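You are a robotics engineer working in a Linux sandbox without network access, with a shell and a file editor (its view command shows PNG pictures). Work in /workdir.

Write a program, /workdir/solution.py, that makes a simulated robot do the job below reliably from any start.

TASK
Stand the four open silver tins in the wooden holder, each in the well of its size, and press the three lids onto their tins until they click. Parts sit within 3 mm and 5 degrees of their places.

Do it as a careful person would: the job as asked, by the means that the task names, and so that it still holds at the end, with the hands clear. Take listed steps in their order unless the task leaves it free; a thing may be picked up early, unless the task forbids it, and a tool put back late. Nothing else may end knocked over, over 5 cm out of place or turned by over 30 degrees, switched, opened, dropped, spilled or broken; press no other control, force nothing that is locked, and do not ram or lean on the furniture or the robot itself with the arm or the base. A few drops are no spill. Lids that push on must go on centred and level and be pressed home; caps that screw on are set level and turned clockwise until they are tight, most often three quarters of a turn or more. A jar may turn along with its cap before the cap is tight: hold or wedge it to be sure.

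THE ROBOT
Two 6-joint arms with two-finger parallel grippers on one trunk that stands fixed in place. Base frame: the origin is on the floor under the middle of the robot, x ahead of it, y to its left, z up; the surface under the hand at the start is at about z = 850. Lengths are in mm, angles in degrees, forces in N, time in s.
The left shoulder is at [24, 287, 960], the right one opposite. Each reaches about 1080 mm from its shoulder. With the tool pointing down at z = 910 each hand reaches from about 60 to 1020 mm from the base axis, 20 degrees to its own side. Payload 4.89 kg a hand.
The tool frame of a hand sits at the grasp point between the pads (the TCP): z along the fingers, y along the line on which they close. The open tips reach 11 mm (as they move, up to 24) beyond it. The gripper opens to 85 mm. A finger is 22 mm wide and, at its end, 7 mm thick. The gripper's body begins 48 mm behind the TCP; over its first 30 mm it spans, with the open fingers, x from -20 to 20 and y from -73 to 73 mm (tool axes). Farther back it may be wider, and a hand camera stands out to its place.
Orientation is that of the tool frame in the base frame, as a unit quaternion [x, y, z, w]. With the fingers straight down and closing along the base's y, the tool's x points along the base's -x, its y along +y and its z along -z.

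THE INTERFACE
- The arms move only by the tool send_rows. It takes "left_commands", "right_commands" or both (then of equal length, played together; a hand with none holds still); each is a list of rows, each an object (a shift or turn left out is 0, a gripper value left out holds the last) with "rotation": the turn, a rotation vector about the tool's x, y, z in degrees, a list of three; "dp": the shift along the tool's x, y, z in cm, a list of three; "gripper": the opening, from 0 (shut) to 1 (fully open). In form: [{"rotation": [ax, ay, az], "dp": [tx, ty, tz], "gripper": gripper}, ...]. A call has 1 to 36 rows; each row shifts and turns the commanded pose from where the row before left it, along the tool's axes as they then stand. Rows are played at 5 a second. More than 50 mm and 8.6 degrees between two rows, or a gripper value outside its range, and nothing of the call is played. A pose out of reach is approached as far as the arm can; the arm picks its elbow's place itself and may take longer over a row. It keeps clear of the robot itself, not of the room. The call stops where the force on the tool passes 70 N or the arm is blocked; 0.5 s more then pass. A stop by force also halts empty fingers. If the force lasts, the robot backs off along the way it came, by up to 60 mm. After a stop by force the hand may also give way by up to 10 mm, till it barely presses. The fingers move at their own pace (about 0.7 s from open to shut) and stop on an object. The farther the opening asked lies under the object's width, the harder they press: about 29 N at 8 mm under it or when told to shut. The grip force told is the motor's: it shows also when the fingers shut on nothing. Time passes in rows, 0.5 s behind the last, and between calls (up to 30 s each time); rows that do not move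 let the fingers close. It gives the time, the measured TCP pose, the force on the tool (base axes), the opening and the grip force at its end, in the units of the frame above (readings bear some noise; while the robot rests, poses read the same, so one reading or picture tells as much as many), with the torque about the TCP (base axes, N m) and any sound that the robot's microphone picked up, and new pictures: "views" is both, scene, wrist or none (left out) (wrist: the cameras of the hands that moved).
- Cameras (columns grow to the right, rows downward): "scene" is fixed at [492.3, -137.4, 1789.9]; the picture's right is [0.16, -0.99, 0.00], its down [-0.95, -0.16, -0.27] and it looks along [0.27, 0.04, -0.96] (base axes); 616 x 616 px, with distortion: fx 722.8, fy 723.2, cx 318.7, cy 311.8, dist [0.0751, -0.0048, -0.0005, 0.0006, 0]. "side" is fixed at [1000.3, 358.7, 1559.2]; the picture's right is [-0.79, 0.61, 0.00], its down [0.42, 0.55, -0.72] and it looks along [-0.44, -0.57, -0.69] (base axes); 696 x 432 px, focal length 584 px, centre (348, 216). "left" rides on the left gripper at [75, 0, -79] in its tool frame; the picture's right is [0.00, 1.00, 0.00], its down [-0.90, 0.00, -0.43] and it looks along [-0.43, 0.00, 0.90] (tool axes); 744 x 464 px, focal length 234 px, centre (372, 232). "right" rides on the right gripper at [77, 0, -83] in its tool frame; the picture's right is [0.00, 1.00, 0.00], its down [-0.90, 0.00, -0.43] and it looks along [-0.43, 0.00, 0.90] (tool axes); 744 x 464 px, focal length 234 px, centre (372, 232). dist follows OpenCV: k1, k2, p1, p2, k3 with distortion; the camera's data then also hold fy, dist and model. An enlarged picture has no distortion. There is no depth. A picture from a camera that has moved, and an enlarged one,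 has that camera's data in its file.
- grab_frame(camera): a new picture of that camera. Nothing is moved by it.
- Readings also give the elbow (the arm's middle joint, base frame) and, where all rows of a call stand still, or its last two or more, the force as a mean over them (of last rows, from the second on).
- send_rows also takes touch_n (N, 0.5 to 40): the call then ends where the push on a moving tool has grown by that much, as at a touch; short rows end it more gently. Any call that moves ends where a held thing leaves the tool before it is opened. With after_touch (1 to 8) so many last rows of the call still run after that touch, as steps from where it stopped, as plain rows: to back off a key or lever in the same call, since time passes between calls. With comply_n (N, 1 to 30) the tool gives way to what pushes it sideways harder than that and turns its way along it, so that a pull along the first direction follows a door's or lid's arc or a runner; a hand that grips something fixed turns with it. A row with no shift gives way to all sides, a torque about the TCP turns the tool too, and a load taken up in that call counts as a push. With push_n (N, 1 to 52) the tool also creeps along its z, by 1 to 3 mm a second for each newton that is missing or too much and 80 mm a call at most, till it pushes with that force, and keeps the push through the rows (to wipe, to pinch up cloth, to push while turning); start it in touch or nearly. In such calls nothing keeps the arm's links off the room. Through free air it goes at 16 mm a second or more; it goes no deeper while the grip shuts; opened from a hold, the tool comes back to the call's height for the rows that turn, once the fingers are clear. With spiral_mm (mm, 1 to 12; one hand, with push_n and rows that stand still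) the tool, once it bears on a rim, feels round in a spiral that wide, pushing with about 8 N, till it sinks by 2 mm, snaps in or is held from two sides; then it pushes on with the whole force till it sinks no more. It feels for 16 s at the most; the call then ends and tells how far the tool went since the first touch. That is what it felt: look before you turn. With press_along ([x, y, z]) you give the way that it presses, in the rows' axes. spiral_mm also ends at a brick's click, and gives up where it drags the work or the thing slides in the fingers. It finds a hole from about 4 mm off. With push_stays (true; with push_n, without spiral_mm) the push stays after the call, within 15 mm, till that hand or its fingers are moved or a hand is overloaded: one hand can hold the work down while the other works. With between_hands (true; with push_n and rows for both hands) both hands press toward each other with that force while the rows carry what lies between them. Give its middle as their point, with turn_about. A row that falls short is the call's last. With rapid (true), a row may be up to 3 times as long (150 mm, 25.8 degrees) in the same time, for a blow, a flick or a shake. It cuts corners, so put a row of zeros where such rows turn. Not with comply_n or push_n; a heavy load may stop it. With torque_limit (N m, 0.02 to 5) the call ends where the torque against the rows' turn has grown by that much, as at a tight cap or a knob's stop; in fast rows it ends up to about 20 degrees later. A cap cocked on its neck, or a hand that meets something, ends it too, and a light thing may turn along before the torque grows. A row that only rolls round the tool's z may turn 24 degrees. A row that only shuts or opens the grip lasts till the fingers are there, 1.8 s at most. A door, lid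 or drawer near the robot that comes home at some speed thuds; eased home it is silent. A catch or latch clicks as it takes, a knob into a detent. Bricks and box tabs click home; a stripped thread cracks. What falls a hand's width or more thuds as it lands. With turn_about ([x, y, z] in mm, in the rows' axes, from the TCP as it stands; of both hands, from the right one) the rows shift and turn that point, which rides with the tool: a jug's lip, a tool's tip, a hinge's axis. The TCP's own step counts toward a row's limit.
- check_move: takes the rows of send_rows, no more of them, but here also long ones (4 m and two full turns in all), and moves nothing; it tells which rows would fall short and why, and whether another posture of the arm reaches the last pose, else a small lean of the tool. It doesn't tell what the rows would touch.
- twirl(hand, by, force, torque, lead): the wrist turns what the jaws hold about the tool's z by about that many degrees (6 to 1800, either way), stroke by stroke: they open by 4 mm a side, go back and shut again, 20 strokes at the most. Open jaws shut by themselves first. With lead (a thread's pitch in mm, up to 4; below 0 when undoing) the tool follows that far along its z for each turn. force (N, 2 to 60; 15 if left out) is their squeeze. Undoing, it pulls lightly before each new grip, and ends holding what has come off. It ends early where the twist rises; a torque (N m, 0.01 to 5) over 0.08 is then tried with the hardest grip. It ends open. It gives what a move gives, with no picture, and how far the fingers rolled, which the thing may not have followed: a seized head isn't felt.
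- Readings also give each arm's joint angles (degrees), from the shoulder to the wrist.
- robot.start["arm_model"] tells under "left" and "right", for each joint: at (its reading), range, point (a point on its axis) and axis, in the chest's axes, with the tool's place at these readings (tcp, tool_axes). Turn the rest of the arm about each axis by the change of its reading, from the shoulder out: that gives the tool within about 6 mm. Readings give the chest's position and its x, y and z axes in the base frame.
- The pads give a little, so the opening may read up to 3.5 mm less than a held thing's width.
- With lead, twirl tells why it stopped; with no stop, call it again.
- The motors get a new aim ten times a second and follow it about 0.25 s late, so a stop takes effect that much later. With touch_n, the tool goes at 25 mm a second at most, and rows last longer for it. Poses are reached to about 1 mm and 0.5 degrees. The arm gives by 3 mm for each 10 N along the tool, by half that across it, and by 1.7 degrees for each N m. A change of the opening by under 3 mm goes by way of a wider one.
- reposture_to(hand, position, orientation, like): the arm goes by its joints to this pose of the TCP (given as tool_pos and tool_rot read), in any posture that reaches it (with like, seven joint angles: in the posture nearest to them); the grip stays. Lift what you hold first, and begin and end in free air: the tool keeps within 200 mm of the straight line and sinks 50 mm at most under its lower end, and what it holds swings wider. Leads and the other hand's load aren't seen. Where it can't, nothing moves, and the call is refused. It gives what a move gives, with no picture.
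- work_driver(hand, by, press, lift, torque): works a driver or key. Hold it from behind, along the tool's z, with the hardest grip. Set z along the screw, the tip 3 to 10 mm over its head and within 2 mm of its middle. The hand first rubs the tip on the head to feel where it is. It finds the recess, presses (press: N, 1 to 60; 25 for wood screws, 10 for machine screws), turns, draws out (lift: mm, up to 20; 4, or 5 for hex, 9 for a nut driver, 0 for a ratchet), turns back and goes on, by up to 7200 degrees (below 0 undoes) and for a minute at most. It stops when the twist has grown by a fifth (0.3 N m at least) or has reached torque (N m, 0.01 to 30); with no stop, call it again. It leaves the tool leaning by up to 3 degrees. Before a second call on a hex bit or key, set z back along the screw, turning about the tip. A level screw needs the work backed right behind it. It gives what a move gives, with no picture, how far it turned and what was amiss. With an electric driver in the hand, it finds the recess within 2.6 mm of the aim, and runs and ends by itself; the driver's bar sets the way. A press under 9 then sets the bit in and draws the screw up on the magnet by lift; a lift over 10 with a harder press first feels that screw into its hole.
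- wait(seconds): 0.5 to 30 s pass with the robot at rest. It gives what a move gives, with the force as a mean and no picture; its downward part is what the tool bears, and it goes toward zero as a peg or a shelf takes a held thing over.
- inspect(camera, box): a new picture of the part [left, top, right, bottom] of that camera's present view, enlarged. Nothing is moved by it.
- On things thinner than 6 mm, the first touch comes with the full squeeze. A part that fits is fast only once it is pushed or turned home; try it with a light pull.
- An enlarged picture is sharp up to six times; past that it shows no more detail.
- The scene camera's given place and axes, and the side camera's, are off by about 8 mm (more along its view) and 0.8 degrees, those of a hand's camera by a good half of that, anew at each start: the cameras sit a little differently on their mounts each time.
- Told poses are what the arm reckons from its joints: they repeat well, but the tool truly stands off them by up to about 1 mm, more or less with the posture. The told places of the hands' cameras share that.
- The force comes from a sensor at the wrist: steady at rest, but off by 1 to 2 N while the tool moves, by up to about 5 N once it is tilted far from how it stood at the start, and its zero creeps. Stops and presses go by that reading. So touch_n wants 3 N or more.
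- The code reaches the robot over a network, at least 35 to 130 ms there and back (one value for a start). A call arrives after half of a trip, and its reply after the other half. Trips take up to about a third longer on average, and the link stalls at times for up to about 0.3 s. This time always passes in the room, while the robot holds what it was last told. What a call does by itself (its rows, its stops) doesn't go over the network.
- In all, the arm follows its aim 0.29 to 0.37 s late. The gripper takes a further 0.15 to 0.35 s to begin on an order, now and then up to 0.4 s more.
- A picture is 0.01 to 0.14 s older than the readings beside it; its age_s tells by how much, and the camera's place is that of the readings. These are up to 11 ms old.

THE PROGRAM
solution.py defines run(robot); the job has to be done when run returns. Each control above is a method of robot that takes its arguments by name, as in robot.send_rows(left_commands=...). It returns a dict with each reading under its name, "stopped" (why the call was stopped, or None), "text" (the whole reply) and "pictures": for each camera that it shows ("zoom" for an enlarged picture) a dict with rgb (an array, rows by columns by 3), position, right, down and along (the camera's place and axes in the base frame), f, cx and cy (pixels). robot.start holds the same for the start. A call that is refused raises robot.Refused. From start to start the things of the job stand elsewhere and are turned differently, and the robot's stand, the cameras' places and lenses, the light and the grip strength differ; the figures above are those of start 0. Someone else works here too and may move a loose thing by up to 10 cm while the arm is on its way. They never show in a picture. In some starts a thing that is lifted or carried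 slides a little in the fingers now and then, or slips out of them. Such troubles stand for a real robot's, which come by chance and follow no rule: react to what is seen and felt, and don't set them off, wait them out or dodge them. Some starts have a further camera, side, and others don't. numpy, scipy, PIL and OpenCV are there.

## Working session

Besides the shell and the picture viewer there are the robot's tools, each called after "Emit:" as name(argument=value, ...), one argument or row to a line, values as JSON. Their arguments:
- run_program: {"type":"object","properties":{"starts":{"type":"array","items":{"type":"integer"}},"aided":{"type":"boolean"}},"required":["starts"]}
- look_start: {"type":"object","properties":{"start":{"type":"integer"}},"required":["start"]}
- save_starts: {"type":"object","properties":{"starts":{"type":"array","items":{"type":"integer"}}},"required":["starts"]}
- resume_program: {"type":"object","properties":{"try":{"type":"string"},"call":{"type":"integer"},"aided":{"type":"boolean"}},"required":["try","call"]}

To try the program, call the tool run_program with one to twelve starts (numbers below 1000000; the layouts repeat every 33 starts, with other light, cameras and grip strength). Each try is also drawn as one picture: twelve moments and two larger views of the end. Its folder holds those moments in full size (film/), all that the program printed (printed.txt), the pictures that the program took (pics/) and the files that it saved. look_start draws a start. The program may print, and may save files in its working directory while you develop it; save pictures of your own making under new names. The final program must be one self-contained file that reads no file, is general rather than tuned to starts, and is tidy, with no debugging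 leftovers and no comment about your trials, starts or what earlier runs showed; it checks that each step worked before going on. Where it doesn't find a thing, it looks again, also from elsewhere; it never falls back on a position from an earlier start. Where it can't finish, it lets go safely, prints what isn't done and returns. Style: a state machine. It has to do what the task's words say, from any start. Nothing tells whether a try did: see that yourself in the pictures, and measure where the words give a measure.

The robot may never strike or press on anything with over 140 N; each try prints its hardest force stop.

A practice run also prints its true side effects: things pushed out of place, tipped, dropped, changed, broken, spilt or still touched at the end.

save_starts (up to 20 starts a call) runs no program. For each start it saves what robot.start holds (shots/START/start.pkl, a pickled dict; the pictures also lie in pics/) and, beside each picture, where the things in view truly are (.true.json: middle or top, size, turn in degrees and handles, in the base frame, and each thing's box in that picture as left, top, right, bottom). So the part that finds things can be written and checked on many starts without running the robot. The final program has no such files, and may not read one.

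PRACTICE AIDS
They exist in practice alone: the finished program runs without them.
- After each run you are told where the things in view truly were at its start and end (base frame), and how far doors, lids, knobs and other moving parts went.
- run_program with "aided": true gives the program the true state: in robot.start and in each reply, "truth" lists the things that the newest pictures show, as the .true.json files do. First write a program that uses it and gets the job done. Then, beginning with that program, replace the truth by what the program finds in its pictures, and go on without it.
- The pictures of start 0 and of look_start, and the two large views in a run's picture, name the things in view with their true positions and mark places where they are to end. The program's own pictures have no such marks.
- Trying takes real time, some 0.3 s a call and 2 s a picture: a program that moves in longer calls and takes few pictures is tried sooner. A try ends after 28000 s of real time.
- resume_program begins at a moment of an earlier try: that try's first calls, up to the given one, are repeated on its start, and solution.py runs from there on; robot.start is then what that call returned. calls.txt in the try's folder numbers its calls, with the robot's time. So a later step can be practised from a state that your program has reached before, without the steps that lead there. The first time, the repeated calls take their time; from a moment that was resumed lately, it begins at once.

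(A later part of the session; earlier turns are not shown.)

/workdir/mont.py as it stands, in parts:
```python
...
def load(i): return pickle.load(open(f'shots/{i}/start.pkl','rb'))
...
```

View /workdir/pics/tiny.png

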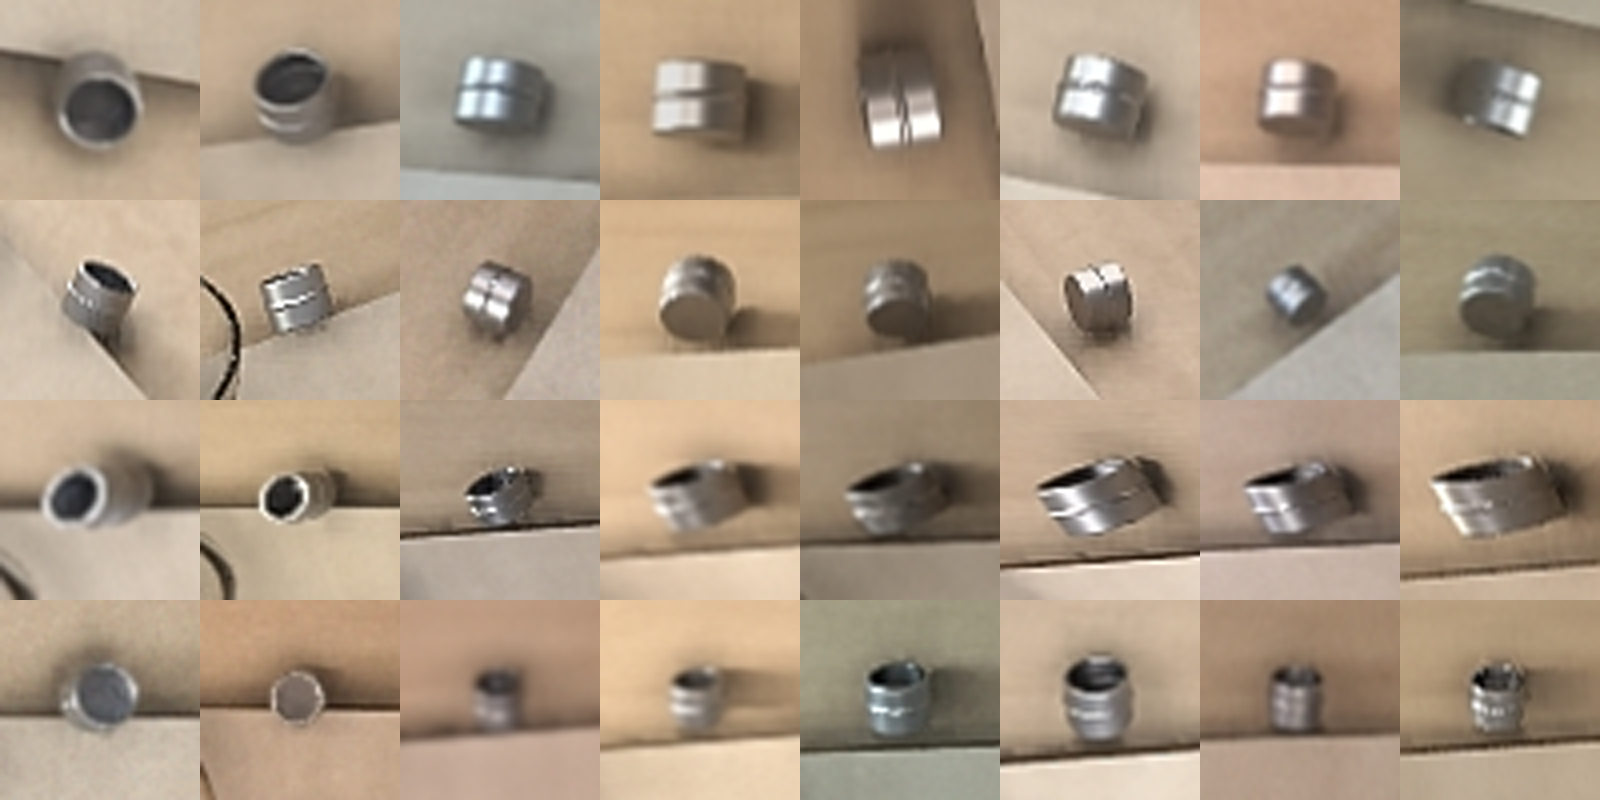

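```bash
mkdir -p /workdir/exp; cd /workdir; cat > exp/base.py <<'E'
import numpy as np, cv2, pickle, math
from scipy.spatial.transform import Rotation as Rot
np.set_printoptions(precision=2,suppress=True,linewidth=160)
DOWN=np.diag([-1.,1,-1])
def orient(yaw=0,lean=0):
    return Rot.from_euler('z',yaw,degrees=True).as_matrix()@Rot.from_euler('y',-lean,degrees=True).as_matrix()@DOWN
class X:
    def __init__(s,robot):
        s.r=robot; s.last=robot.start; s.log=[]
        s.truth={t['name']:t for t in robot.start.get('truth',[])}
    def up(s,res):
        if 'left_tool_pos' in res or 'right_tool_pos' in res:
            s.last={**s.last,**res}
        for t in res.get('truth',[]) or []: s.truth[t['name']]=t
        return res
    def pose(s,h):
        return np.array(s.last[h+'_tool_pos'],float),Rot.from_quat(s.last[h+'_tool_rot']).as_matrix()
    def rows(s,h,p,R=None,g=None,step=40,astep=8,hold=0):
        p0,R0=s.pose(h)
        if R is None:R=R0
        p=np.array(p,float)
        rv=Rot.from_matrix(R0.T@R).as_rotvec()
        n=max(1,math.ceil(np.linalg.norm(p-p0)/step),math.ceil(np.degrees(np.linalg.norm(rv))/astep))
        rows=[]
        for i in range(n):
            Ri=R0@Rot.from_rotvec(rv*i/n).as_matrix()
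            row={'dp':list(Ri.T@(p-p0)/n/10),'rotation':list(np.degrees(rv/n))}
            if g is not None: row['gripper']=g/85
            rows.append(row)
        rows+=[{'dp':[0,0,0]}]*hold
        return rows
    def move(s,h,p,R=None,g=None,step=40,astep=8,hold=0,**kw):
        res=s.up(s.r.send_rows(**{h+'_commands':s.rows(h,p,R,g,step,astep,hold)},**kw))
        q,Q=s.pose(h)
        print('move',h,np.array(p),'err',q-p,'rot',None if R is None else np.degrees(Rot.from_matrix(R.T@Q).as_rotvec()),'F',res[h+'_ft_force'],'w',res[h+'_width'],'stop',res['stopped'],'t',res['clock'])
        return res
    def grip(s,h,g,n=1):
        res=s.up(s.r.send_rows(**{h+'_commands':[{'gripper':g/85}]*n}))
        print('grip',g,'w',res[h+'_width'],'f',res[h+'_gripper_force'],'t',res['clock'])
        return res
    def keep(s,tag,h,pic):
        s.log.append(dict(tag=tag,hand=h,pic=pic,read={k:v for k,v in s.last.items() if k.startswith(h+'_')},truth=dict(s.truth)))
    def frame(s,cam,tag=''):
        res=s.up(s.r.grab_frame(camera=cam)); pic=res['pictures'][cam]; s.keep(tag,cam,pic); return pic
    def zoom(s,cam,box,tag=''):
        res=s.up(s.r.inspect(camera=cam,box=[int(b) for b in box])); pic=res['pictures']['zoom']; s.keep(tag,cam,pic); return pic
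    def save(s): pickle.dump(s.log,open('log.pkl','wb'))
def proj(pic,P):
    d=np.asarray(P,float)-pic['position']
    z=d@pic['along']
    return np.stack([pic['cx']+pic['f']*(d@pic['right'])/z,pic['cy']+pic['f']*(d@pic['down'])/z],-1)
E
cat > exp/e1.py <<'E'
def run(robot):
    x=X(robot); h='right'
    print(robot.start.keys())
    print([t['name'] for t in robot.start['truth']])
    r=x.move(h,[560,-200,950],orient())
    print(r['text']); print(r.keys())
    # tip depth vs opening
    for g in [85,70,57,45,36,28,15,0]:
        x.move(h,[560,-200,885],orient(),g=g,hold=3)
        r=x.move(h,[560,-200,855],orient(),step=1.0,touch_n=3)
        print('  TOUCH',g,r['right_tool_pos'],r['right_ft_force'],r['right_width'])
        if g==85: print(r['text'])
        x.up(robot.wait(seconds=0.5)); print('  after',x.last['right_tool_pos'],x.last['right_ft_force'])
        x.move(h,[560,-200,885],orient())
    x.move(h,[600,-200,960],orient(),g=85)
    for n,dz in [('tiny silver tin',50),('silver disc tin',50),('small silver lid',50)]:
        c=np.array(x.truth[n]['centre'])
        x.move(h,c+[0,0,100],orient())
        x.move(h,c+[0,0,dz],orient())
        pic=x.frame(h,n)
        u=proj(pic,c)
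        z=x.zoom(h,[u[0]-62,u[1]-50,u[0]+62,u[1]+50],n)
        print({k:(v if k!='rgb' else v.shape) for k,v in z.items()})
        x.move(h,c+[0,0,100],orient())
    x.move(h,[800,20,950],orient(20,10))
    pic=x.frame(h,'holder')
    u=proj(pic,[875,45,872]);print(u)
    z=x.zoom(h,[u[0]-150,u[1]-110,u[0]+150,u[1]+110],'holder')
    rows=x.rows(h,[1000,100,880],orient(20,0),step=10)
    print(robot.check_move(right_commands=rows)['text'])
    x.frame('left'); x.frame('side')
    x.save()
E
cat exp/base.py exp/e1.py > solution.py
```

```text
(no output)
```

Emit:
run_program(
  starts=[9],
  aided=true,
)

```text
start 9: the program ran to its end; ended at 83 s after 55 calls; force stops 0; side effects: none; picture: runs/004_start9/film.png
truly, at the start (base frame, mm): tiny silver tin middle [725.0, -258.0, 863.0], turned 94.0 degrees; small silver tin middle [930.0, -137.0, 873.0], turned 78.0 degrees; silver disc tin middle [842.0, -157.0, 871.0], turned 93.0 degrees; large silver tin middle [901.0, -246.0, 874.0], turned -108.0 degrees; tiny silver lid middle [717.0, -61.0, 855.0], turned -95.0 degrees; small silver lid middle [759.0, 8.0, 855.0], turned -104.0 degrees; large silver lid middle [727.0, 104.0, 855.0], turned -82.0 degrees; glass bowl middle [799.0, -384.0, 890.0], turned -90.0 degrees; small binder clip jaw middle [798.0, -389.0, 874.0], turned to -0.0 degrees (shut 0.0, open 38.0); pick-up magnet middle [740.0, 170.0, 872.0], turned -90.0 degrees; small binder clip lever middle [802.0, -394.0, 879.0], turned to -0.0 degrees (shut 0.0, open 160.0); small binder clip middle [798.0, -388.0, 872.0], turned -109.0 degrees; small binder clip lever middle [802.0, -393.0, 876.0], turned to -0.0 degrees (shut 0.0, open 160.0)
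truly, at the end (base frame, mm): tiny silver tin middle [725.0, -258.0, 863.0], turned 94.0 degrees; small silver tin middle [930.0, -137.0, 873.0], turned 78.0 degrees; silver disc tin middle [842.0, -157.0, 871.0], turned 93.0 degrees; large silver tin middle [901.0, -246.0, 874.0], turned -108.0 degrees; tiny silver lid middle [717.0, -61.0, 855.0], turned -95.0 degrees; small silver lid middle [759.0, 8.0, 855.0], turned -104.0 degrees; large silver lid middle [727.0, 104.0, 855.0], turned -82.0 degrees; wooden disc holder middle [875.0, 45.0, 861.0], turned -90.0 degrees; pick-up magnet middle [740.0, 170.0, 872.0], turned -90.0 degrees; blue binder clip jaw middle [983.0, 140.0, 856.0], turned to -0.0 degrees (shut 0.0, open 38.0); blue binder clip lever middle [991.0, 125.0, 855.0], turned to -0.0 degrees (shut 0.0, open 160.0); blue binder clip middle [983.0, 140.0, 854.0], turned -150.0 degrees; blue binder clip lever middle [991.0, 125.0, 852.0], turned to -0.0 degrees (shut 0.0, open 160.0); kitchen scale tare button middle [764.0, 245.0, 869.0], slid to -0.0 (shut 0.0, open 2.0); glass bowl middle [1031.0, -110.0, 890.0], turned -90.0 degrees; kitchen scale middle [850.0, 300.0, 859.0], turned -90.0 degrees
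truly, parts that move: small binder clip jaw turns from 0 (shut) to 38 (open) degrees: -0 at the start, -0 to -0 on the way, -0 at the end; small binder clip lever turns from 0 (shut) to 160 (open) degrees: -0 at the start, -0 to -0 on the way, -0 at the end; small binder clip lever turns from 0 (shut) to 160 (open) degrees: -0 at the start, -0 to -0 on the way, -0 at the end; small binder clip jaw turns from 0 (shut) to 38 (open) degrees: -0 at the start, -0 to -0 on the way, -0 at the end; small binder clip jaw turns from 0 (shut) to 38 (open) degrees: -0 at the start, -0 to -0 on the way, -0 at the end; bend of the ribbon cable turns from -80 (shut) to 80 (open) degrees: 0 at the start, 0 to 0 on the way, 0 at the end; kitchen scale tare button slides from 0 (shut) to 2 (open) mm: -0 at the start, -0 to -0 on the way, -0 at the end; blue binder clip jaw turns from 0 (shut) to 38 (open) degrees: -0 at the start, -0 to -0 on the way, -0 at the end
now lies on the row's line, as far along as the tool got t 64.2
  TOUCH 0 [560.1, -200.3, 874.1] [0.4, -0.2, 0.5] 0.0
  after [560.1, -200.3, 874.1] [0.0, -0.2, 0.2]
move right [ 560 -200  885] err [-0.2  0.8  0.1] rot [0. 0. 0.] F [0.4, -0.1, -0.3] w 0.0 stop None t 66.3
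move right [ 600 -200  960] err [-0.5 -0.6  0. ] rot [-0.11 -0.23  0.  ] F [0.0, -0.2, -0.5] w 85.3 stop None t 67.7
move right [ 725. -258.  963.] err [ 0.8  0.5 -1.1] rot [-0.23  0.34  0.  ] F [0.0, 0.1, 0.0] w 84.8 stop None t 69.3
move right [ 725. -258.  913.] err [ 0.1 -0.3  0.8] rot [ 0.34 -0.34  0.  ] F [0.0, -0.5, 0.3] w 84.8 stop None t 70.5
{'position': array([ 647.6, -256.7,  995.9]), 'right': array([-0.,  1., -0.]), 'down': array([0.9 , 0.  , 0.43]), 'along': array([ 0.43, -0.  , -0.9 ]), 'f': 1086.1, 'cx': 381.3, 'cy': 148.5, 'age_s': 0.027, 'rgb': (464, 744, 3)}
move right [ 725. -258.  963.] err [-0.1 -0.3  0.1] rot [-0.23  0.23  0.  ] F [0.3, -0.3, -0.5] w 85.3 stop None t 71.9
move right [ 842. -157.  971.] err [-0.1 -0.1 -0.5] rot [-0.11  0.    0.  ] F [-0.2, -0.1, -0.1] w 84.8 stop None t 73.7
move right [ 842. -157.  921.] err [ 0.1  0.1 -0.3] rot [ 0.34 -0.11  0.  ] F [-0.1, 0.3, 0.5] w 84.8 stop None t 74.9
{'position': array([ 764.6, -155.2, 1003.6]), 'right': array([ 0.  ,  1.  , -0.01]), 'down': array([0.9 , 0.  , 0.43]), 'along': array([ 0.43, -0.01, -0.9 ]), 'f': 1086.1, 'cx': 381.3, 'cy': 143.8, 'age_s': 0.023, 'rgb': (464, 744, 3)}
move right [ 842. -157.  971.] err [-0.1  0.  -0.2] rot [-0.23 -0.11  0.  ] F [0.6, 0.0, -0.6] w 85.3 stop None t 76.3
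move right [759.   8. 955.] err [ 0.4 -0.1  0.8] rot [0.23 0.34 0.11] F [0.5, -1.0, -0.3] w 85.3 stop None t 78.1
move right [759.   8. 905.] err [ 0.2 -0.3 -0.3] rot [ 0.   -0.11  0.11] F [0.5, 0.0, 0.5] w 84.8 stop None t 79.3
{'position': array([681.8,   8.9, 987.2]), 'right': array([0., 1., 0.]), 'down': array([ 0.9 , -0.  ,  0.43]), 'along': array([ 0.43, -0.  , -0.9 ]), 'f': 1086.1, 'cx': 381.3, 'cy': 143.8, 'age_s': 0.038, 'rgb': (464, 744, 3)}
move right [759.   8. 955.] err [ 0.  -0.4 -0.7] rot [ 0.   -0.11 -0.34] F [0.3, -0.6, -0.5] w 84.8 stop None t 80.7
move right [800  20 950] err [-0.4  0.7  0.7] rot [0.12 0.11 0.1 ] F [-0.4, -0.1, 0.4] w 84.8 stop None t 82.1
[367.67 288.22]
right hand would fall short: row 8, 9, 10, 11, 12, 13, 14, 15, 16, 17, 18, 19, 20, 21, 22, 23 (row 8: joint 3 at its end (1 is at the shoulder); short by 5.0 mm and 0.0 degrees; no clear posture reaches the last pose from here)
```

```bash
cd /workdir; ls runs/004_start9 runs/004_start9/pics; head -c 7000 runs/004_start9/printed.txt
```

```text
runs/004_start9:
calls.txt
film
film.png
log.pkl
pics
printed.txt
solution.py

runs/004_start9/pics:
000_left.json
000_left.png
000_right.json
000_right.png
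000_scene.json
000_scene.png
000_side.json
000_side.png
046_right.json
046_right.png
047_zoom.json
047_zoom.png
052_right.json
052_right.png
053_zoom.json
053_zoom.png
057_right.json
057_right.png
058_zoom.json
058_zoom.png
062_right.json
062_right.png
063_zoom.json
063_zoom.png
065_left.json
065_left.png
066_side.json
066_side.png
dict_keys(['stopped', 'text', 'clock', 'left_tool_pos', 'left_tool_rot', 'left_ft_force', 'left_ft_torque', 'left_width', 'left_gripper_force', 'left_joint angles', 'left_elbow', 'right_tool_pos', 'right_tool_rot', 'right_ft_force', 'right_ft_torque', 'right_width', 'right_gripper_force', 'right_joint angles', 'right_elbow', 'chest position', 'chest axes', 'truth', 'pictures', 'arm_model'])
['tiny silver tin', 'small silver tin', 'silver disc tin', 'large silver tin', 'tiny silver lid', 'small silver lid', 'large silver lid', 'glass bowl', 'small binder clip jaw', 'pick-up magnet', 'small binder clip lever', 'small binder clip', 'small binder clip lever']
move right [ 560 -200  950] err [0.  0.6 0. ] rot [0.11 0.11 0.  ] F [0.4, -0.1, -0.4] w 85.3 stop None t 2.0
clock: 2.0
left_tool_pos: [451.9, 143.2, 1201.2]
left_tool_rot: [0.0, 1.0, 0.0, 0.0]
left_ft_force: [0.6, 0.4, -0.5]
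left_ft_torque: [-0.04, 0.07, 0.01]
left_width: 85.3
left_gripper_force: 0.0
left_joint angles: [19.0, -3.6, 0.0, 84.9, 81.3, 90.0, 19.0]
left_elbow: [33.0, 422.0, 1384.1]
right_tool_pos: [560.0, -199.4, 950.0]
right_tool_rot: [0.0, 1.0, -0.001, -0.001]
right_ft_force: [0.4, -0.1, -0.4]
right_ft_torque: [0.02, 0.05, 0.0]
right_width: 85.3
right_gripper_force: 0.0
right_joint angles: [9.6, 11.4, 0.0, 106.6, 118.0, 90.1, 9.6]
right_elbow: [142.0, -399.1, 1377.0]
right joints allow a turn about the tool's z of: [160.0, -180.0]
chest position: [-0.1, 0.1, 960.0]
chest axes: [[1.0, 0.0001, 0.0], [-0.0001, 1.0, 0.0], [0.0, 0.0, 1.0]]
dict_keys(['stopped', 'text', 'clock', 'left_tool_pos', 'left_tool_rot', 'left_ft_force', 'left_ft_torque', 'left_width', 'left_gripper_force', 'left_joint angles', 'left_elbow', 'right_tool_pos', 'right_tool_rot', 'right_ft_force', 'right_ft_torque', 'right_width', 'right_gripper_force', 'right_joint angles', 'right_elbow', "right joints allow a turn about the tool's z of", 'chest position', 'chest axes', 'truth', 'pictures'])
move right [ 560 -200  885] err [ 0.3 -0.6 -0.6] rot [0. 0. 0.] F [0.3, -0.2, 0.6] w 85.3 stop None t 3.8
move right [ 560 -200  855] err [ 0.8 -0.2  6. ] rot [0. 0. 0.] F [0.4, -0.3, 1.0] w 85.3 stop stopped in row 27 (right hand): the force on the tool changed by as much as was asked; the commanded pose now lies on the row's line, as far along as the tool got t 9.8
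  TOUCH 85 [560.8, -200.2, 861.0] [0.4, -0.3, 1.0] 85.3
clock: 9.8
left_tool_pos: [451.9, 143.1, 1201.3]
left_tool_rot: [0.0, 1.0, -0.001, 0.0]
left_ft_force: [0.1, 0.1, 0.4]
left_ft_torque: [-0.03, 0.01, -0.02]
left_width: 85.3
left_gripper_force: 0.0
left_joint angles: [19.0, -3.6, 0.0, 84.9, 81.3, 89.9, 19.0]
left_elbow: [33.0, 422.0, 1384.1]
right_tool_pos: [560.8, -200.2, 861.0]
right_tool_rot: [0.0, 1.0, 0.0, 0.0]
right_ft_force: [0.4, -0.3, 1.0]
right_ft_torque: [0.03, 0.06, 0.0]
right_width: 85.3
right_gripper_force: 0.2
right_joint angles: [9.5, 18.7, 0.0, 112.8, 131.5, 90.0, 9.5]
right_elbow: [193.2, -391.0, 1362.9]
right joints allow a turn about the tool's z of: [160.0, -180.0]
chest position: [-0.1, 0.0, 960.0]
chest axes: [[1.0, 0.0, 0.0], [0.0, 1.0, 0.0], [0.0, 0.0, 1.0]]
stopped in row 27 (right hand): the force on the tool changed by as much as was asked; the commanded pose now lies on the row's line, as far along as the tool got
  after [560.8, -200.2, 861.0] [0.3, -0.2, 0.5]
move right [ 560 -200  885] err [-0.7 -0.5 -0.6] rot [ 0.   -0.11  0.  ] F [0.8, -0.4, -0.5] w 85.3 stop None t 12.0
move right [ 560 -200  885] err [0.2 0.7 0.2] rot [0. 0. 0.] F [0.0, -0.4, -0.5] w 70.0 stop None t 13.6
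move right [ 560 -200  855] err [ 0.2  0.5 11.4] rot [0. 0. 0.] F [0.4, -0.1, 0.5] w 70.4 stop stopped in row 22 (right hand): the force on the tool changed by as much as was asked; the commanded pose now lies on the row's line, as far along as the tool got t 18.7
  TOUCH 70 [560.2, -199.5, 866.4] [0.4, -0.1, 0.5] 70.4
  after [560.2, -199.5, 866.4] [0.4, 0.0, 0.3]
move right [ 560 -200  885] err [ 0.  -0.2 -0.1] rot [0. 0. 0.] F [0.0, -0.2, -0.4] w 70.4 stop None t 20.8
move right [ 560 -200  885] err [ 0.1 -0.2 -0.1] rot [0. 0. 0.] F [0.0, -0.2, -0.4] w 57.3 stop None t 22.8
move right [ 560 -200  855] err [ 0.2 -0.2 14.8] rot [0. 0. 0.] F [0.2, 0.4, 0.7] w 57.3 stop stopped in row 17 (right hand): the force on the tool changed by as much as was asked; the commanded pose now lies on the row's line, as far along as the tool got t 26.8
  TOUCH 57 [560.2, -200.2, 869.8] [0.2, 0.4, 0.7] 57.3
  after [560.2, -200.1, 869.9] [0.3, 0.6, 0.4]
move right [ 560 -200  885] err [ 0.   0.  -0.2] rot [0. 0. 0.] F [-0.1, -0.3, -0.2] w 57.3 stop None t 28.9
move right [ 560 -200  885] err [ 0.2  0.  -0.1] rot [0. 0. 0.] F [0.0, -0.1, -0.6] w 45.2 stop None t 31.1
move right [ 560 -200  855] err [-0.3 -0.2 17. ] rot [0. 0. 0.] F [0.2, 0.0, 0.5] w 45.2 stop stopped in row 15 (right hand): the force on the tool changed by as much as was asked; the commanded pose now lies on the row's line, as far along as the tool got t 34.8
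  TOUCH 45 [559.7, -200.2, 872.0] [0.2, 0.0, 0.5] 45.2
  after [559.7, -200.2, 872.0] [0.2, 0.3, 0.1]
move right [ 560 -200  885] err [-0.1  0.6 -0.1] rot [0. 0. 0.] F [0.1, -0.3, -0.4] w 45.2 stop None t 36.9
move right [ 560 -200  885] err [ 0.  -0.6  0. ] rot [0. 0. 0.] F [0.2, -0.1, -0.3] w 36.4 stop None t 38.9
move right [ 560 -200  855] err [ 0.3 -0.4 18.2] rot [0. 0. 0.] F [0.2, 0.0, 1.0] w 36.4 stop stopped in row 14 (right hand): the force on the tool changed by as much as was asked; the commanded pose now lies on the row's line, as far along as the tool got t 42.4
  TOUCH 36 [560.3, -200.4, 873.2] [0.2, 0.0, 1.0] 36.4
  after [560.4, -200.3, 873.2] [0.4, 0.0, 0.7]
move right [ 560 -200  885] err [-1.   0.5 -0.5] rot [0. 0. 0.] F [0.4, -0.2, -0.4] w 36.4 stop None t 44.5
move right [ 560 -200  885] err [ 0.4 -0.5  0.8] rot [0. 0. 0.] F [-0.1, -0.5, -0.6] w 28.4 stop None t 46.1
move right [ 560 -200  855] err [ 0.7 -0.1 19.1] rot [0. 0. 0.] F [0.3, -0.4, 0.3] w 28.4 stop stopped in row 14 (right hand): the force on the tool changed by as much as was asked; the commanded pose now lies on the row's line, as far along as the tool got t 49.5
  TOUCH 28 [560.7, -200.1, 874.1] [0.3, -0.4, 0.3] 28.4
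  after [560.8, -200.1, 874.1] [0.4, -0.4, 0.2]
move right [ 560 -200  885] err [-0.6 -0.3  0.1] rot [0. 0. 0.] F [-0.3, -0.3, -0.5] w 28.4 stop None t 51.6
move right [ 560 -200  885] err [ 0.6 -0.1 -0.8] rot [0. 0. 0.] F [0.2, 0.0, -0.5] w 15.3 stop None t 53.5
move right [ 560 -200  855] err [ 0.9  0.1 19.6] rot [0. 0. 0.] F [-0.1, -0.7, 0.5] w 15.3 stop stopped in row 13 (right hand): the force on the tool changed by as much as was asked; the commanded pose now lies on the row's line, as far along as the tool got t 56.7
  TOUCH 15 [560.9, -199.9, 874.6] [-0.1, -0.7, 0.5] 15.3
  after [561.0, -199.9, 874.6] [0.0, -0.7, 0.2]
move right [ 560 -200  885] err [-0.3 -0.2 -0.6] rot [0. 0. 0.] F [0.1, 0.1, -0.5] w 15.3 stop None t 58.8
move right [ 560 -200  885] err [-0.2 -0.3  0
```

```bash
cd /workdir; python3 - <<'E'
import cv2,numpy as np
d='runs/004_start9/pics/'
r=lambda n:cv2.imread(d+n+'.png')
m=np.vstack([np.hstack([r('047_zoom'),r('053_zoom')]),np.hstack([r('058_zoom'),r('063_zoom')]),np.hstack([r('057_right'),r('065_left')])])
cv2.imwrite('pics/a.png',m)
E
cat runs/004_start9/pics/053_zoom.json; cat runs/004_start9/pics/052_right.json; tail -5 runs/004_start9/calls.txt
```

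```text
{"position": [764.6, -155.2, 1003.6], "right": [0.0002, 1.0, -0.0058], "down": [0.9017, 0.0023, 0.4324], "along": [0.4324, -0.0053, -0.9017], "f": 1086.1, "cx": 381.3, "cy": 143.8, "age_s": 0.023}{"position": [764.6, -155.2, 1003.5], "right": [0.0003, 1.0, -0.0059], "down": [0.9018, 0.0023, 0.4322], "along": [0.4322, -0.0054, -0.9018], "f": 234.1, "cx": 372.0, "cy": 232.0, "age_s": 0.027}51 82.2 s grab_frame
52 82.3 s inspect
53 82.5 s check_move
54 82.6 s grab_frame
55 82.7 s grab_frame
```

View /workdir/pics/a.png

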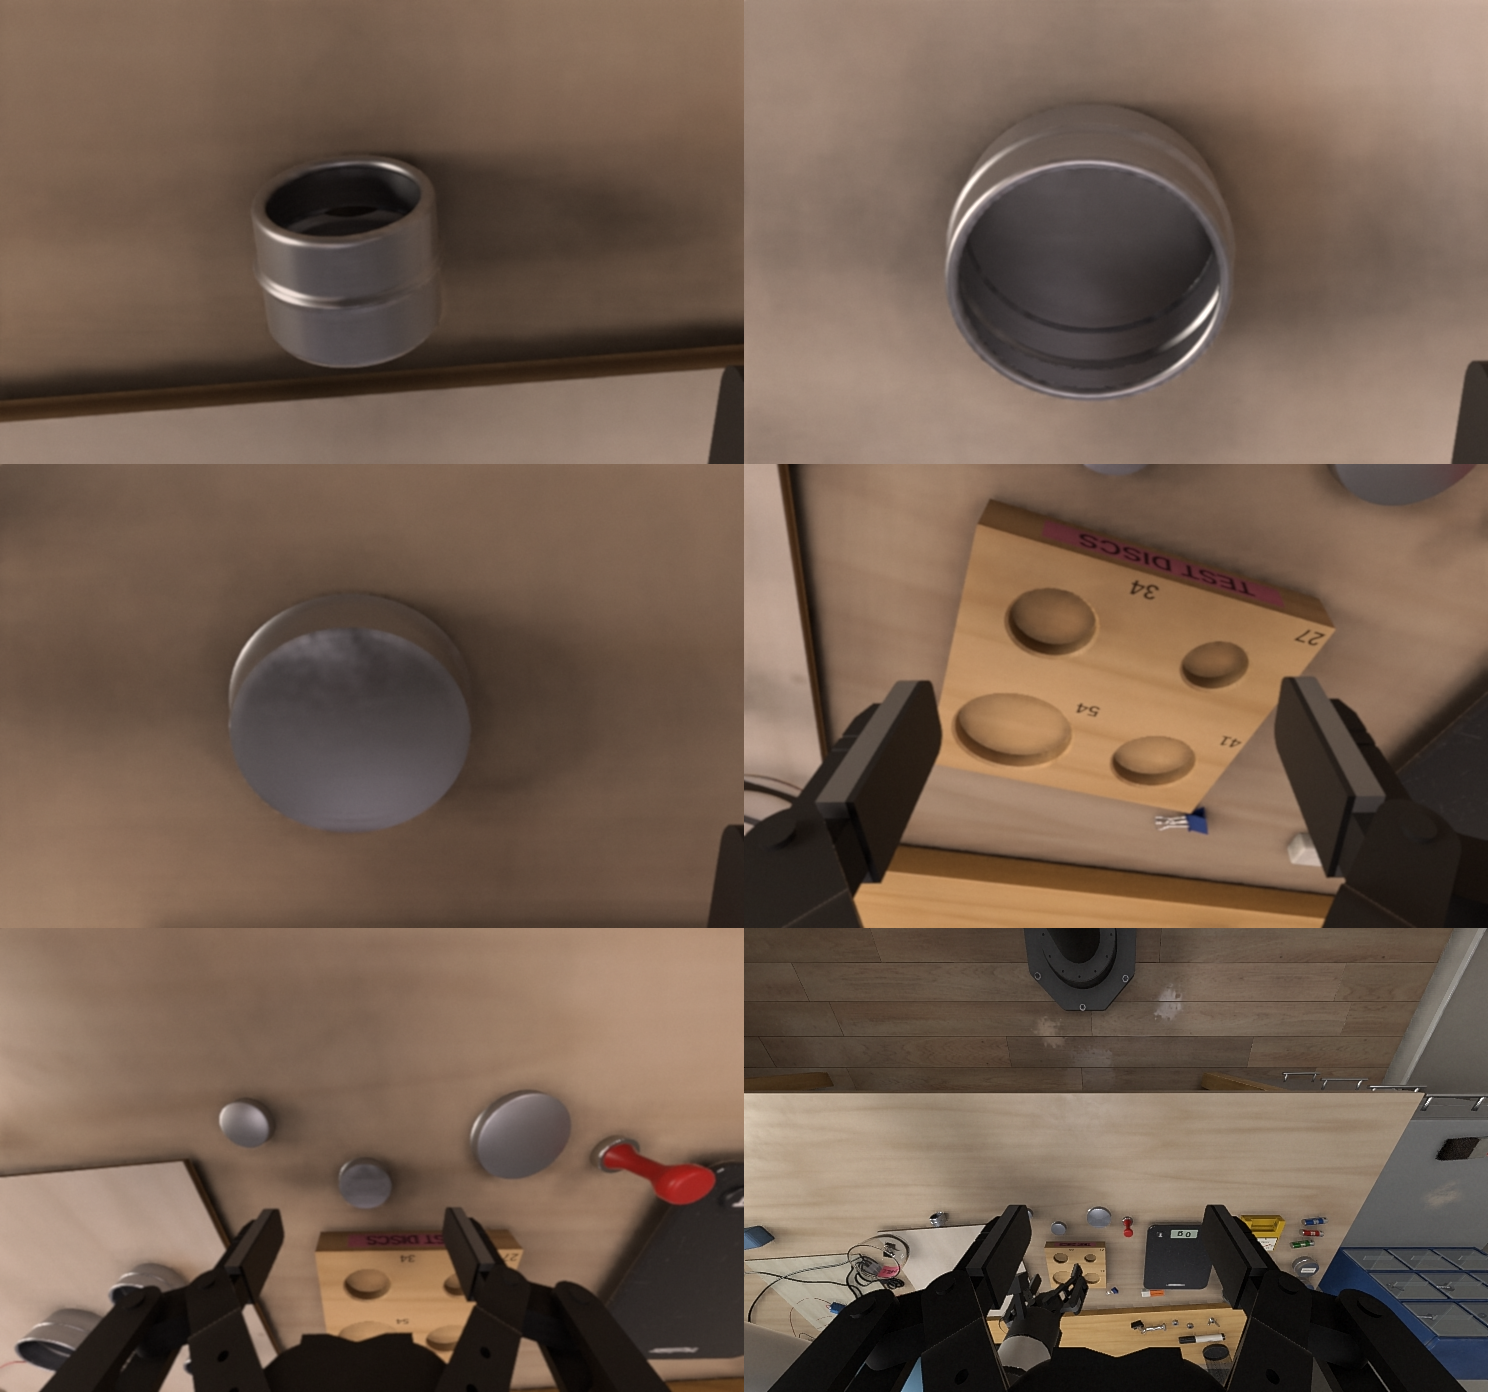

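```bash
cd /workdir; cat > exp/util.py <<'E'
import numpy as np,cv2,pickle,json,glob
np.set_printoptions(precision=2,suppress=True,linewidth=170)
def proj(pic,P):
    d=np.asarray(P,float)-pic['position']; z=d@pic['along']
    return np.stack([pic['cx']+pic['f']*(d@pic['right'])/z,pic['cy']+pic['f']*(d@pic['down'])/z],-1)
def rect(pic,z,x0,x1,y0,y1,s):
    xs=np.arange(x1,x0,-s);ys=np.arange(y1,y0,-s)
    X,Y=np.meshgrid(xs,ys,indexing='ij')
    u=proj(pic,np.stack([X,Y,np.full(X.shape,z)],-1)).astype(np.float32)-0.5
    return cv2.remap(pic['rgb'],u[...,0],u[...,1],cv2.INTER_LINEAR)
E
python3 - <<'E'
import sys; sys.path.insert(0,'exp')
from util import *
L=pickle.load(open('runs/004_start9/log.pkl','rb'))
p=[l for l in L if l['tag']=='holder'][1]['pic']
im=rect(p,872,785,965,-45,135,0.25)
for k in range(0,720,40):
    im[k,::4]=(0,0,255); im[::4,k]=(0,0,255)
cv2.imwrite('pics/a.png',im[...,::-1])
# reach
def need(base,P,emin=20):
    L=np.sqrt(425**2+392**2+2*425*392*np.cos(np.radians(emin)))
    r=np.sqrt((P[0]-60)**2+(P[1]-base)**2-127**2)
    for t in range(0,50):
        a=np.radians(t)
        if np.hypot(r-100*np.cos(a)-242*np.sin(a),P[2]-100*np.sin(a)+242*np.cos(a)-960)<=L: return t
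    return 99
for i in range(33):
    d={}
    for c in ['scene','left','right','side']:
        for t in json.load(open(f'shots/{i}/pics/000_{c}.true.json'))['things']: d[t['name']]=t
    m=np.array(d['pick-up magnet']['centre']); H=m+[135,-125,0]
    W={'tiny silver tin':(-33,33),'small silver tin':(-33,-33),'silver disc tin':(33,33),'large silver tin':(33,-33)}
    s=f'{i} {H[:2]}'
    for n,w in W.items():
        P=np.array(d[n]['centre']);P[2]=920;Q=np.array([H[0]+w[0],H[1]+w[1],920])
        s+=f" | R {need(-420,P):2d}>{need(-420,Q):2d} L {need(420,P):2d}>{need(420,Q):2d}"
    print(s)
E
```

```text
0 [875.  -5.] | R  0> 3 L 25> 0 | R  0> 0 L 46> 4 | R  0>17 L 17>11 | R  0>10 L 99>18
1 [875.  95.] | R  0>16 L  3> 0 | R  9> 7 L 28> 0 | R  0>30 L 15> 2 | R  0>21 L 99> 8
2 [775.  95.] | R  0> 0 L  0> 0 | R  0> 0 L 12> 0 | R  0> 9 L  0> 0 | R  0> 1 L 16> 0
3 [775. 145.] | R  0> 5 L  0> 0 | R  0> 0 L  0> 0 | R  0>16 L  0> 0 | R  0> 7 L  8> 0
4 [875.  95.] | R  0>16 L  0> 0 | R  6> 7 L 36> 0 | R  0>30 L 13> 2 | R  0>21 L 99> 8
5 [875.  45.] | R  0> 9 L 25> 0 | R  4> 2 L 44> 0 | R  0>23 L 25> 6 | R  0>15 L 99>12
6 [875.  45.] | R  0> 9 L  6> 0 | R  2> 2 L 40> 0 | R  0>23 L 22> 6 | R  0>15 L 99>12
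7 [775.  45.] | R  0> 0 L  0> 0 | R  0> 0 L 17> 0 | R  0> 3 L  0> 0 | R  0> 0 L 26> 0
8 [825.  95.] | R  0> 6 L  0> 0 | R  0> 0 L 13> 0 | R  0>19 L  0> 0 | R  0>10 L 22> 0
9 [875.  45.] | R  0> 9 L 14> 0 | R  6> 2 L 38> 0 | R  0>23 L 20> 6 | R  0>15 L 99>12
10 [875.  45.] | R  0> 9 L 29> 0 | R  2> 2 L 30> 0 | R  0>23 L 15> 6 | R  0>15 L 99>12
11 [825.  45.] | R  0> 0 L 10> 0 | R  0> 0 L 31> 0 | R  0>12 L  9> 0 | R  0> 5 L 38> 2
12 [875.  -5.] | R  0> 3 L 24> 0 | R  1> 0 L 99> 4 | R  0>17 L 21>11 | R  0>10 L 99>18
13 [875. 145.] | R  0>23 L 15> 0 | R  8>13 L 15> 0 | R  0>39 L  7> 0 | R  0>28 L 46> 4
14 [825. 145.] | R  0>13 L  0> 0 | R  0> 4 L  6> 0 | R  0>26 L  0> 0 | R  0>17 L 32> 0
15 [875.  -5.] | R  0> 3 L 22> 0 | R  0> 0 L 99> 4 | R  0>17 L 31>11 | R  0>10 L 99>18
16 [875. 145.] | R  0>23 L  2> 0 | R  0>13 L 14> 0 | R  0>39 L  0> 0 | R  0>28 L 19> 4
17 [825. 195.] | R  0>21 L  0> 0 | R  1>11 L  4> 0 | R  0>36 L  0> 0 | R  0>24 L 12> 0
18 [775. 195.] | R  0>12 L  0> 0 | R  0> 2 L  0> 0 | R  0>24 L  0> 0 | R  0>14 L  3> 0
19 [825. 195.] | R  0>21 L  0> 0 | R  3>11 L  7> 0 | R  0>36 L  0> 0 | R  0>24 L 20> 0
20 [875.  95.] | R  0>16 L 10> 0 | R  2> 7 L 32> 0 | R  0>30 L 12> 2 | R  0>21 L 45> 8
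21 [875. 145.] | R  0>23 L  0> 0 | R  3>13 L 14> 0 | R  0>39 L  0> 0 | R  0>28 L 19> 4
22 [825.  45.] | R  0> 0 L 14> 0 | R  0> 0 L 24> 0 | R  0>12 L  9> 0 | R  0> 5 L 33> 2
23 [825.  95.] | R  0> 6 L 11> 0 | R  0> 0 L 19> 0 | R  0>19 L  2> 0 | R  0>10 L 43> 0
24 [775.  -5.] | R  0> 0 L 25> 0 | R  0> 0 L 28> 0 | R  0> 0 L 11> 0 | R  0> 0 L 49> 0
25 [825.  95.] | R  0> 6 L 14> 0 | R  0> 0 L 19> 0 | R  0>19 L  0> 0 | R  0>10 L 35> 0
26 [825.  45.] | R  0> 0 L  4> 0 | R  0> 0 L 34> 0 | R  0>12 L  5> 0 | R  0> 5 L 99> 2
27 [825.  -5.] | R  0> 0 L 14> 0 | R  0> 0 L 32> 0 | R  0> 6 L 19> 1 | R  0> 0 L 99> 8
28 [875.  45.] | R  0> 9 L 10> 0 | R  2> 2 L 40> 0 | R  0>23 L 22> 6 | R  0>15 L 99>12
29 [775.  45.] | R  0> 0 L  0> 0 | R  0> 0 L  8> 0 | R  0> 3 L  0> 0 | R  0> 0 L 46> 0
30 [875.  95.] | R  0>16 L  2> 0 | R 12> 7 L 35> 0 | R  0>30 L 10> 2 | R  0>21 L 41> 8
31 [875.  95.] | R  0>16 L 24> 0 | R  3> 7 L 22> 0 | R  0>30 L 15> 2 | R  0>21 L 99> 8
32 [875. 145.] | R  0>23 L  0> 0 | R  7>13 L 18> 0 | R  0>39 L  8> 0 | R  0>28 L 99> 4
```

View /workdir/pics/a.png

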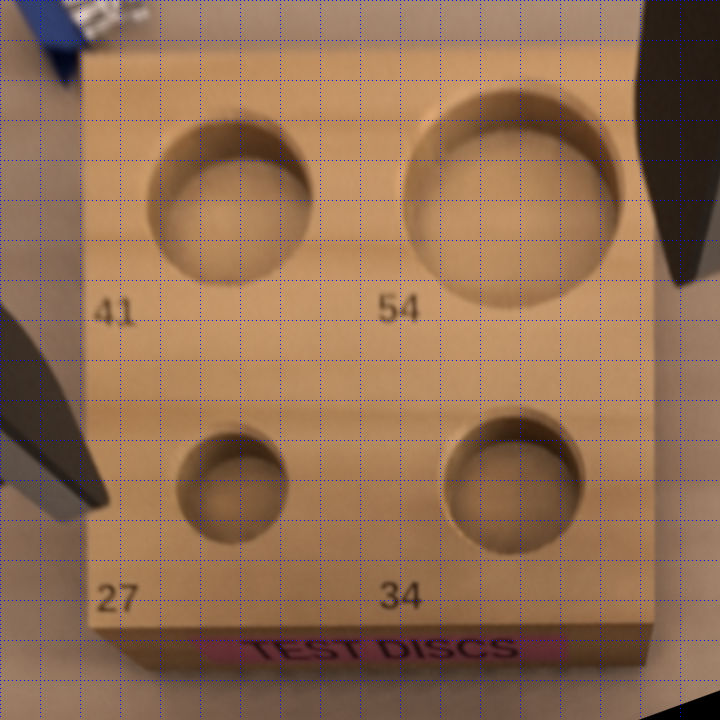

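```bash
cd /workdir; cat > exp/base.py <<'E'
import numpy as np, cv2, pickle, math
from scipy.spatial.transform import Rotation as Rot
np.set_printoptions(precision=2,suppress=True,linewidth=160)
DOWN=np.diag([-1.,1,-1])
def orient(yaw=0,lean=0):
    return Rot.from_euler('z',yaw,degrees=True).as_matrix()@Rot.from_euler('y',-lean,degrees=True).as_matrix()@DOWN
def tip(w): return float(np.interp(w,[0,15,28,36,45,57,70,85],[24.1,24.6,24.1,23.2,22,19.8,16.4,11]))
class X:
    def __init__(s,robot):
        s.r=robot; s.last=robot.start; s.log=[]
        s.truth={t['name']:t for t in robot.start.get('truth',[])}
        s.cmd={h:s.pose(h) for h in('left','right')}
    def up(s,res):
        if 'left_tool_pos' in res or 'right_tool_pos' in res:
            s.last={**s.last,**res}
        for t in res.get('truth',[]) or []: s.truth[t['name']]=t
        return res
    def pose(s,h):
        return np.array(s.last[h+'_tool_pos'],float),Rot.from_quat(s.last[h+'_tool_rot']).as_matrix()
    def rows(s,h,p,R=None,g=None,step=40,astep=8,hold=0):
        p0,R0=s.cmd[h]
        if R is None:R=R0
        p=np.array(p,float)
        rv=Rot.from_matrix(R0.T@R).as_rotvec()
        n=max(1,math.ceil(np.linalg.norm(p-p0)/step),math.ceil(np.degrees(np.linalg.norm(rv))/astep))
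        rows=[]
        for i in range(n):
            Ri=R0@Rot.from_rotvec(rv*i/n).as_matrix()
            row={'dp':list(Ri.T@(p-p0)/n/10),'rotation':list(np.degrees(rv/n))}
            if g is not None: row['gripper']=g/85
            rows.append(row)
        rows+=[{'dp':[0,0,0]}]*hold
        return rows
    def extra(s,res):
        return [l for l in res['text'].split('\n') if not l.startswith(('left_','right_','clock','chest','right joints','left joints','truth','pictures'))]
    def move(s,h,p,R=None,g=None,step=40,astep=8,hold=0,quiet=False,**kw):
        p=np.array(p,float); p0,R0=s.cmd[h]
        if R is None: R=R0
        res=s.up(s.r.send_rows(**{h+'_commands':s.rows(h,p,R,g,step,astep,hold)},**kw))
        q,Q=s.pose(h)
        s.cmd[h]=(p,R)
        if res['stopped'] and np.linalg.norm(p-p0)>0:
            d=(p-p0)/np.linalg.norm(p-p0); s.cmd[h]=(p0+d*((q-p0)@d),R)
        if not quiet or res['stopped']: print('move',h,np.array(p),'err',q-p,'rot',np.degrees(Rot.from_matrix(R.T@Q).as_rotvec()),'F',res[h+'_ft_force'],'w',res[h+'_width'],'t',res['clock'],[e[:300] for e in s.extra(res)])
        return res
    def push(s,h,n=3,**kw):
        res=s.up(s.r.send_rows(**{h+'_commands':[{'dp':[0,0,0]}]*n},**kw))
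        q,Q=s.pose(h)
        print('push',kw,q,'moved',q-s.cmd[h][0],'F',res[h+'_ft_force'],'T',res[h+'_ft_torque'],'w',res[h+'_width'],'t',res['clock'],s.extra(res),[k for k in res if not k.startswith(('left','right','chest'))])
        s.cmd[h]=(q,s.cmd[h][1])
        return res
    def grip(s,h,g,n=1):
        res=s.up(s.r.send_rows(**{h+'_commands':[{'gripper':g/85}]*n}))
        print('grip',g,'w',res[h+'_width'],'f',res[h+'_gripper_force'],'t',res['clock'],'F',res[h+'_ft_force'],s.extra(res))
        return res
    def keep(s,tag,h,pic):
        s.log.append(dict(tag=tag,hand=h,pic=pic,read={k:v for k,v in s.last.items() if k.startswith(h+'_')},truth=dict(s.truth)))
    def frame(s,cam,tag=''):
        res=s.up(s.r.grab_frame(camera=cam)); pic=res['pictures'][cam]; s.keep(tag,cam,pic); return pic
    def zoom(s,cam,box,tag=''):
        res=s.up(s.r.inspect(camera=cam,box=[int(b) for b in box])); pic=res['pictures']['zoom']; s.keep(tag,cam,pic); return pic
    def cam(s,h):
        p,R=s.pose(h); c={'left':[75,0,-79],'right':[77,0,-83]}[h]
        return dict(position=p+R@c,right=R@[0,1,0],down=R@[-.9017,0,-.4324],along=R@[-.4324,0,.9017],f=234.1,cx=372,cy=232)
    def at(s,h,P,half=80,tag=''):
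        u=proj(s.cam(h),P); k=464/744
        u=np.clip(u,[half,half*k],[744-half,464-half*k])
        return s.zoom(h,[u[0]-half,u[1]-half*k,u[0]+half,u[1]+half*k],tag)
    def save(s): pickle.dump(s.log,open('log.pkl','wb'))
def proj(pic,P):
    d=np.asarray(P,float)-pic['position']
    z=d@pic['along']
    return np.stack([pic['cx']+pic['f']*(d@pic['right'])/z,pic['cy']+pic['f']*(d@pic['down'])/z],-1)
E
cat > exp/e2.py <<'E'
def run(robot):
    x=X(robot); h='right'
    try: main(x,h)
    finally: x.save()
def main(x,h):
    H=np.array([775,45.])
    W={'tiny silver tin':(-36,36),'small silver tin':(-36,-36),'large silver tin':(36,-36),'silver disc tin':(36,36)}
    off={'tiny silver tin':(0,0),'small silver tin':(1.5,0),'large silver tin':(0,2.5),'silver disc tin':(0,0)}
    x.move(h,[620,-200,980],orient())
    for n,w in W.items():
        print('==',n); t=x.truth[n]; c=np.array(t['centre']); D=t['size'][0]; ht=t['size'][2]
        lean=5 if 'disc' in n else 0
        R=orient(20,lean); ax=R[:,2]
        P=np.array([c[0],c[1],862+ht-7])-ax*tip(D)
        x.move(h,P+[0,0,45],R,g=D+14,hold=2)
        x.move(h,P,R,step=5,touch_n=4,hold=2)
        x.grip(h,0,2)
        x.move(h,P+[0,0,40],R,step=10)
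        Q=np.array([*(H+w+off[n]),872+ht-7])-ax*tip(D)
        x.move(h,Q+[0,0,30],R,quiet=True)
        x.move(h,Q+[0,0,4],R,step=10,hold=3)
        x.at(h,[*(H+w),880],80,n+' held')
        x.move(h,Q+[0,0,-14],R,step=1,touch_n=4)
        dz=x.pose(h)[0][2]-Q[2]; print('   sunk',dz)
        if dz>-4:
            x.push(h,3,push_n=10,spiral_mm=4,press_along=list(R.T@[0,0,-1]))
            print('   sunk',x.pose(h)[0][2]-Q[2])
            x.move(h,x.cmd[h][0],hold=3)
        x.grip(h,D+10,2)
        x.move(h,x.cmd[h][0]+[0,0,45],step=15)
        x.at(h,[*(H+w),880],80,n+' placed'); print(x.truth[n])
    for n,mode in [('tiny',0),('small',1),('large',2)]:
        print('==',n,'lid'); t=x.truth[n+' silver lid']; c=np.array(t['centre']); D=t['size'][0]
        R=orient(70); ax=R[:,2]
        P=np.array([c[0],c[1],852])-ax*tip(D)
        x.move(h,P+[0,0,65],R,g=D+12,hold=2,quiet=True)
        x.move(h,P,R,step=5,touch_n=4,hold=2)
        x.grip(h,0,2)
        x.move(h,P+[0,0,55],R,step=10,quiet=True)
        tin=x.truth[n+' silver tin']; top=tin['foot_top_z'][1]; R=orient(20)
        Q=np.array([*(H+W[n+' silver tin']),top+2])-ax*tip(D)
        x.move(h,Q+[0,0,20],R,quiet=True)
        x.move(h,Q+[0,0,4],R,step=10,hold=3)
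        x.at(h,[*Q[:2],top+5],80,n+' lid held')
        x.move(h,Q+[0,0,-14],R,step=1,touch_n=4)
        dz=x.pose(h)[0][2]-Q[2]; print('   sunk',dz)
        if mode==0:
            for k in range(14):
                r=x.move(h,x.cmd[h][0]+[0,0,-1],hold=2)
                if r[h+'_ft_force'][2]>35: break
            x.move(h,x.pose(h)[0]+[0,0,1],hold=1)
        elif mode==1:
            x.push(h,3,push_n=25,spiral_mm=3)
        else:
            for f in (10,20,30): x.push(h,6,push_n=f)
        print('   sunk',x.pose(h)[0][2]-Q[2])
        x.grip(h,D+10,2)
        x.move(h,x.cmd[h][0]+[0,0,40],step=15,g=D+10)
        x.at(h,[*Q[:2],top],80,n+' lid placed'); print(x.truth[n+' silver lid'],x.truth[n+' silver tin'])
        x.grip(h,0,2)
        x.move(h,[*Q[:2],top+24-5],step=2,touch_n=4); print('   top',x.pose(h)[0][2]-24.1)
        for f in (15,30,45): x.push(h,6,push_n=f)
        x.move(h,x.cmd[h][0]+[0,0,40],step=15)
        x.grip(h,85,1)
        x.at(h,[*Q[:2],top],80,n+' lid pressed'); print(x.truth[n+' silver lid'],x.truth[n+' silver tin'])
    x.move(h,[620,-200,1000],orient())
E
cat exp/base.py exp/e2.py > solution.py
```

```text
(no output)
```

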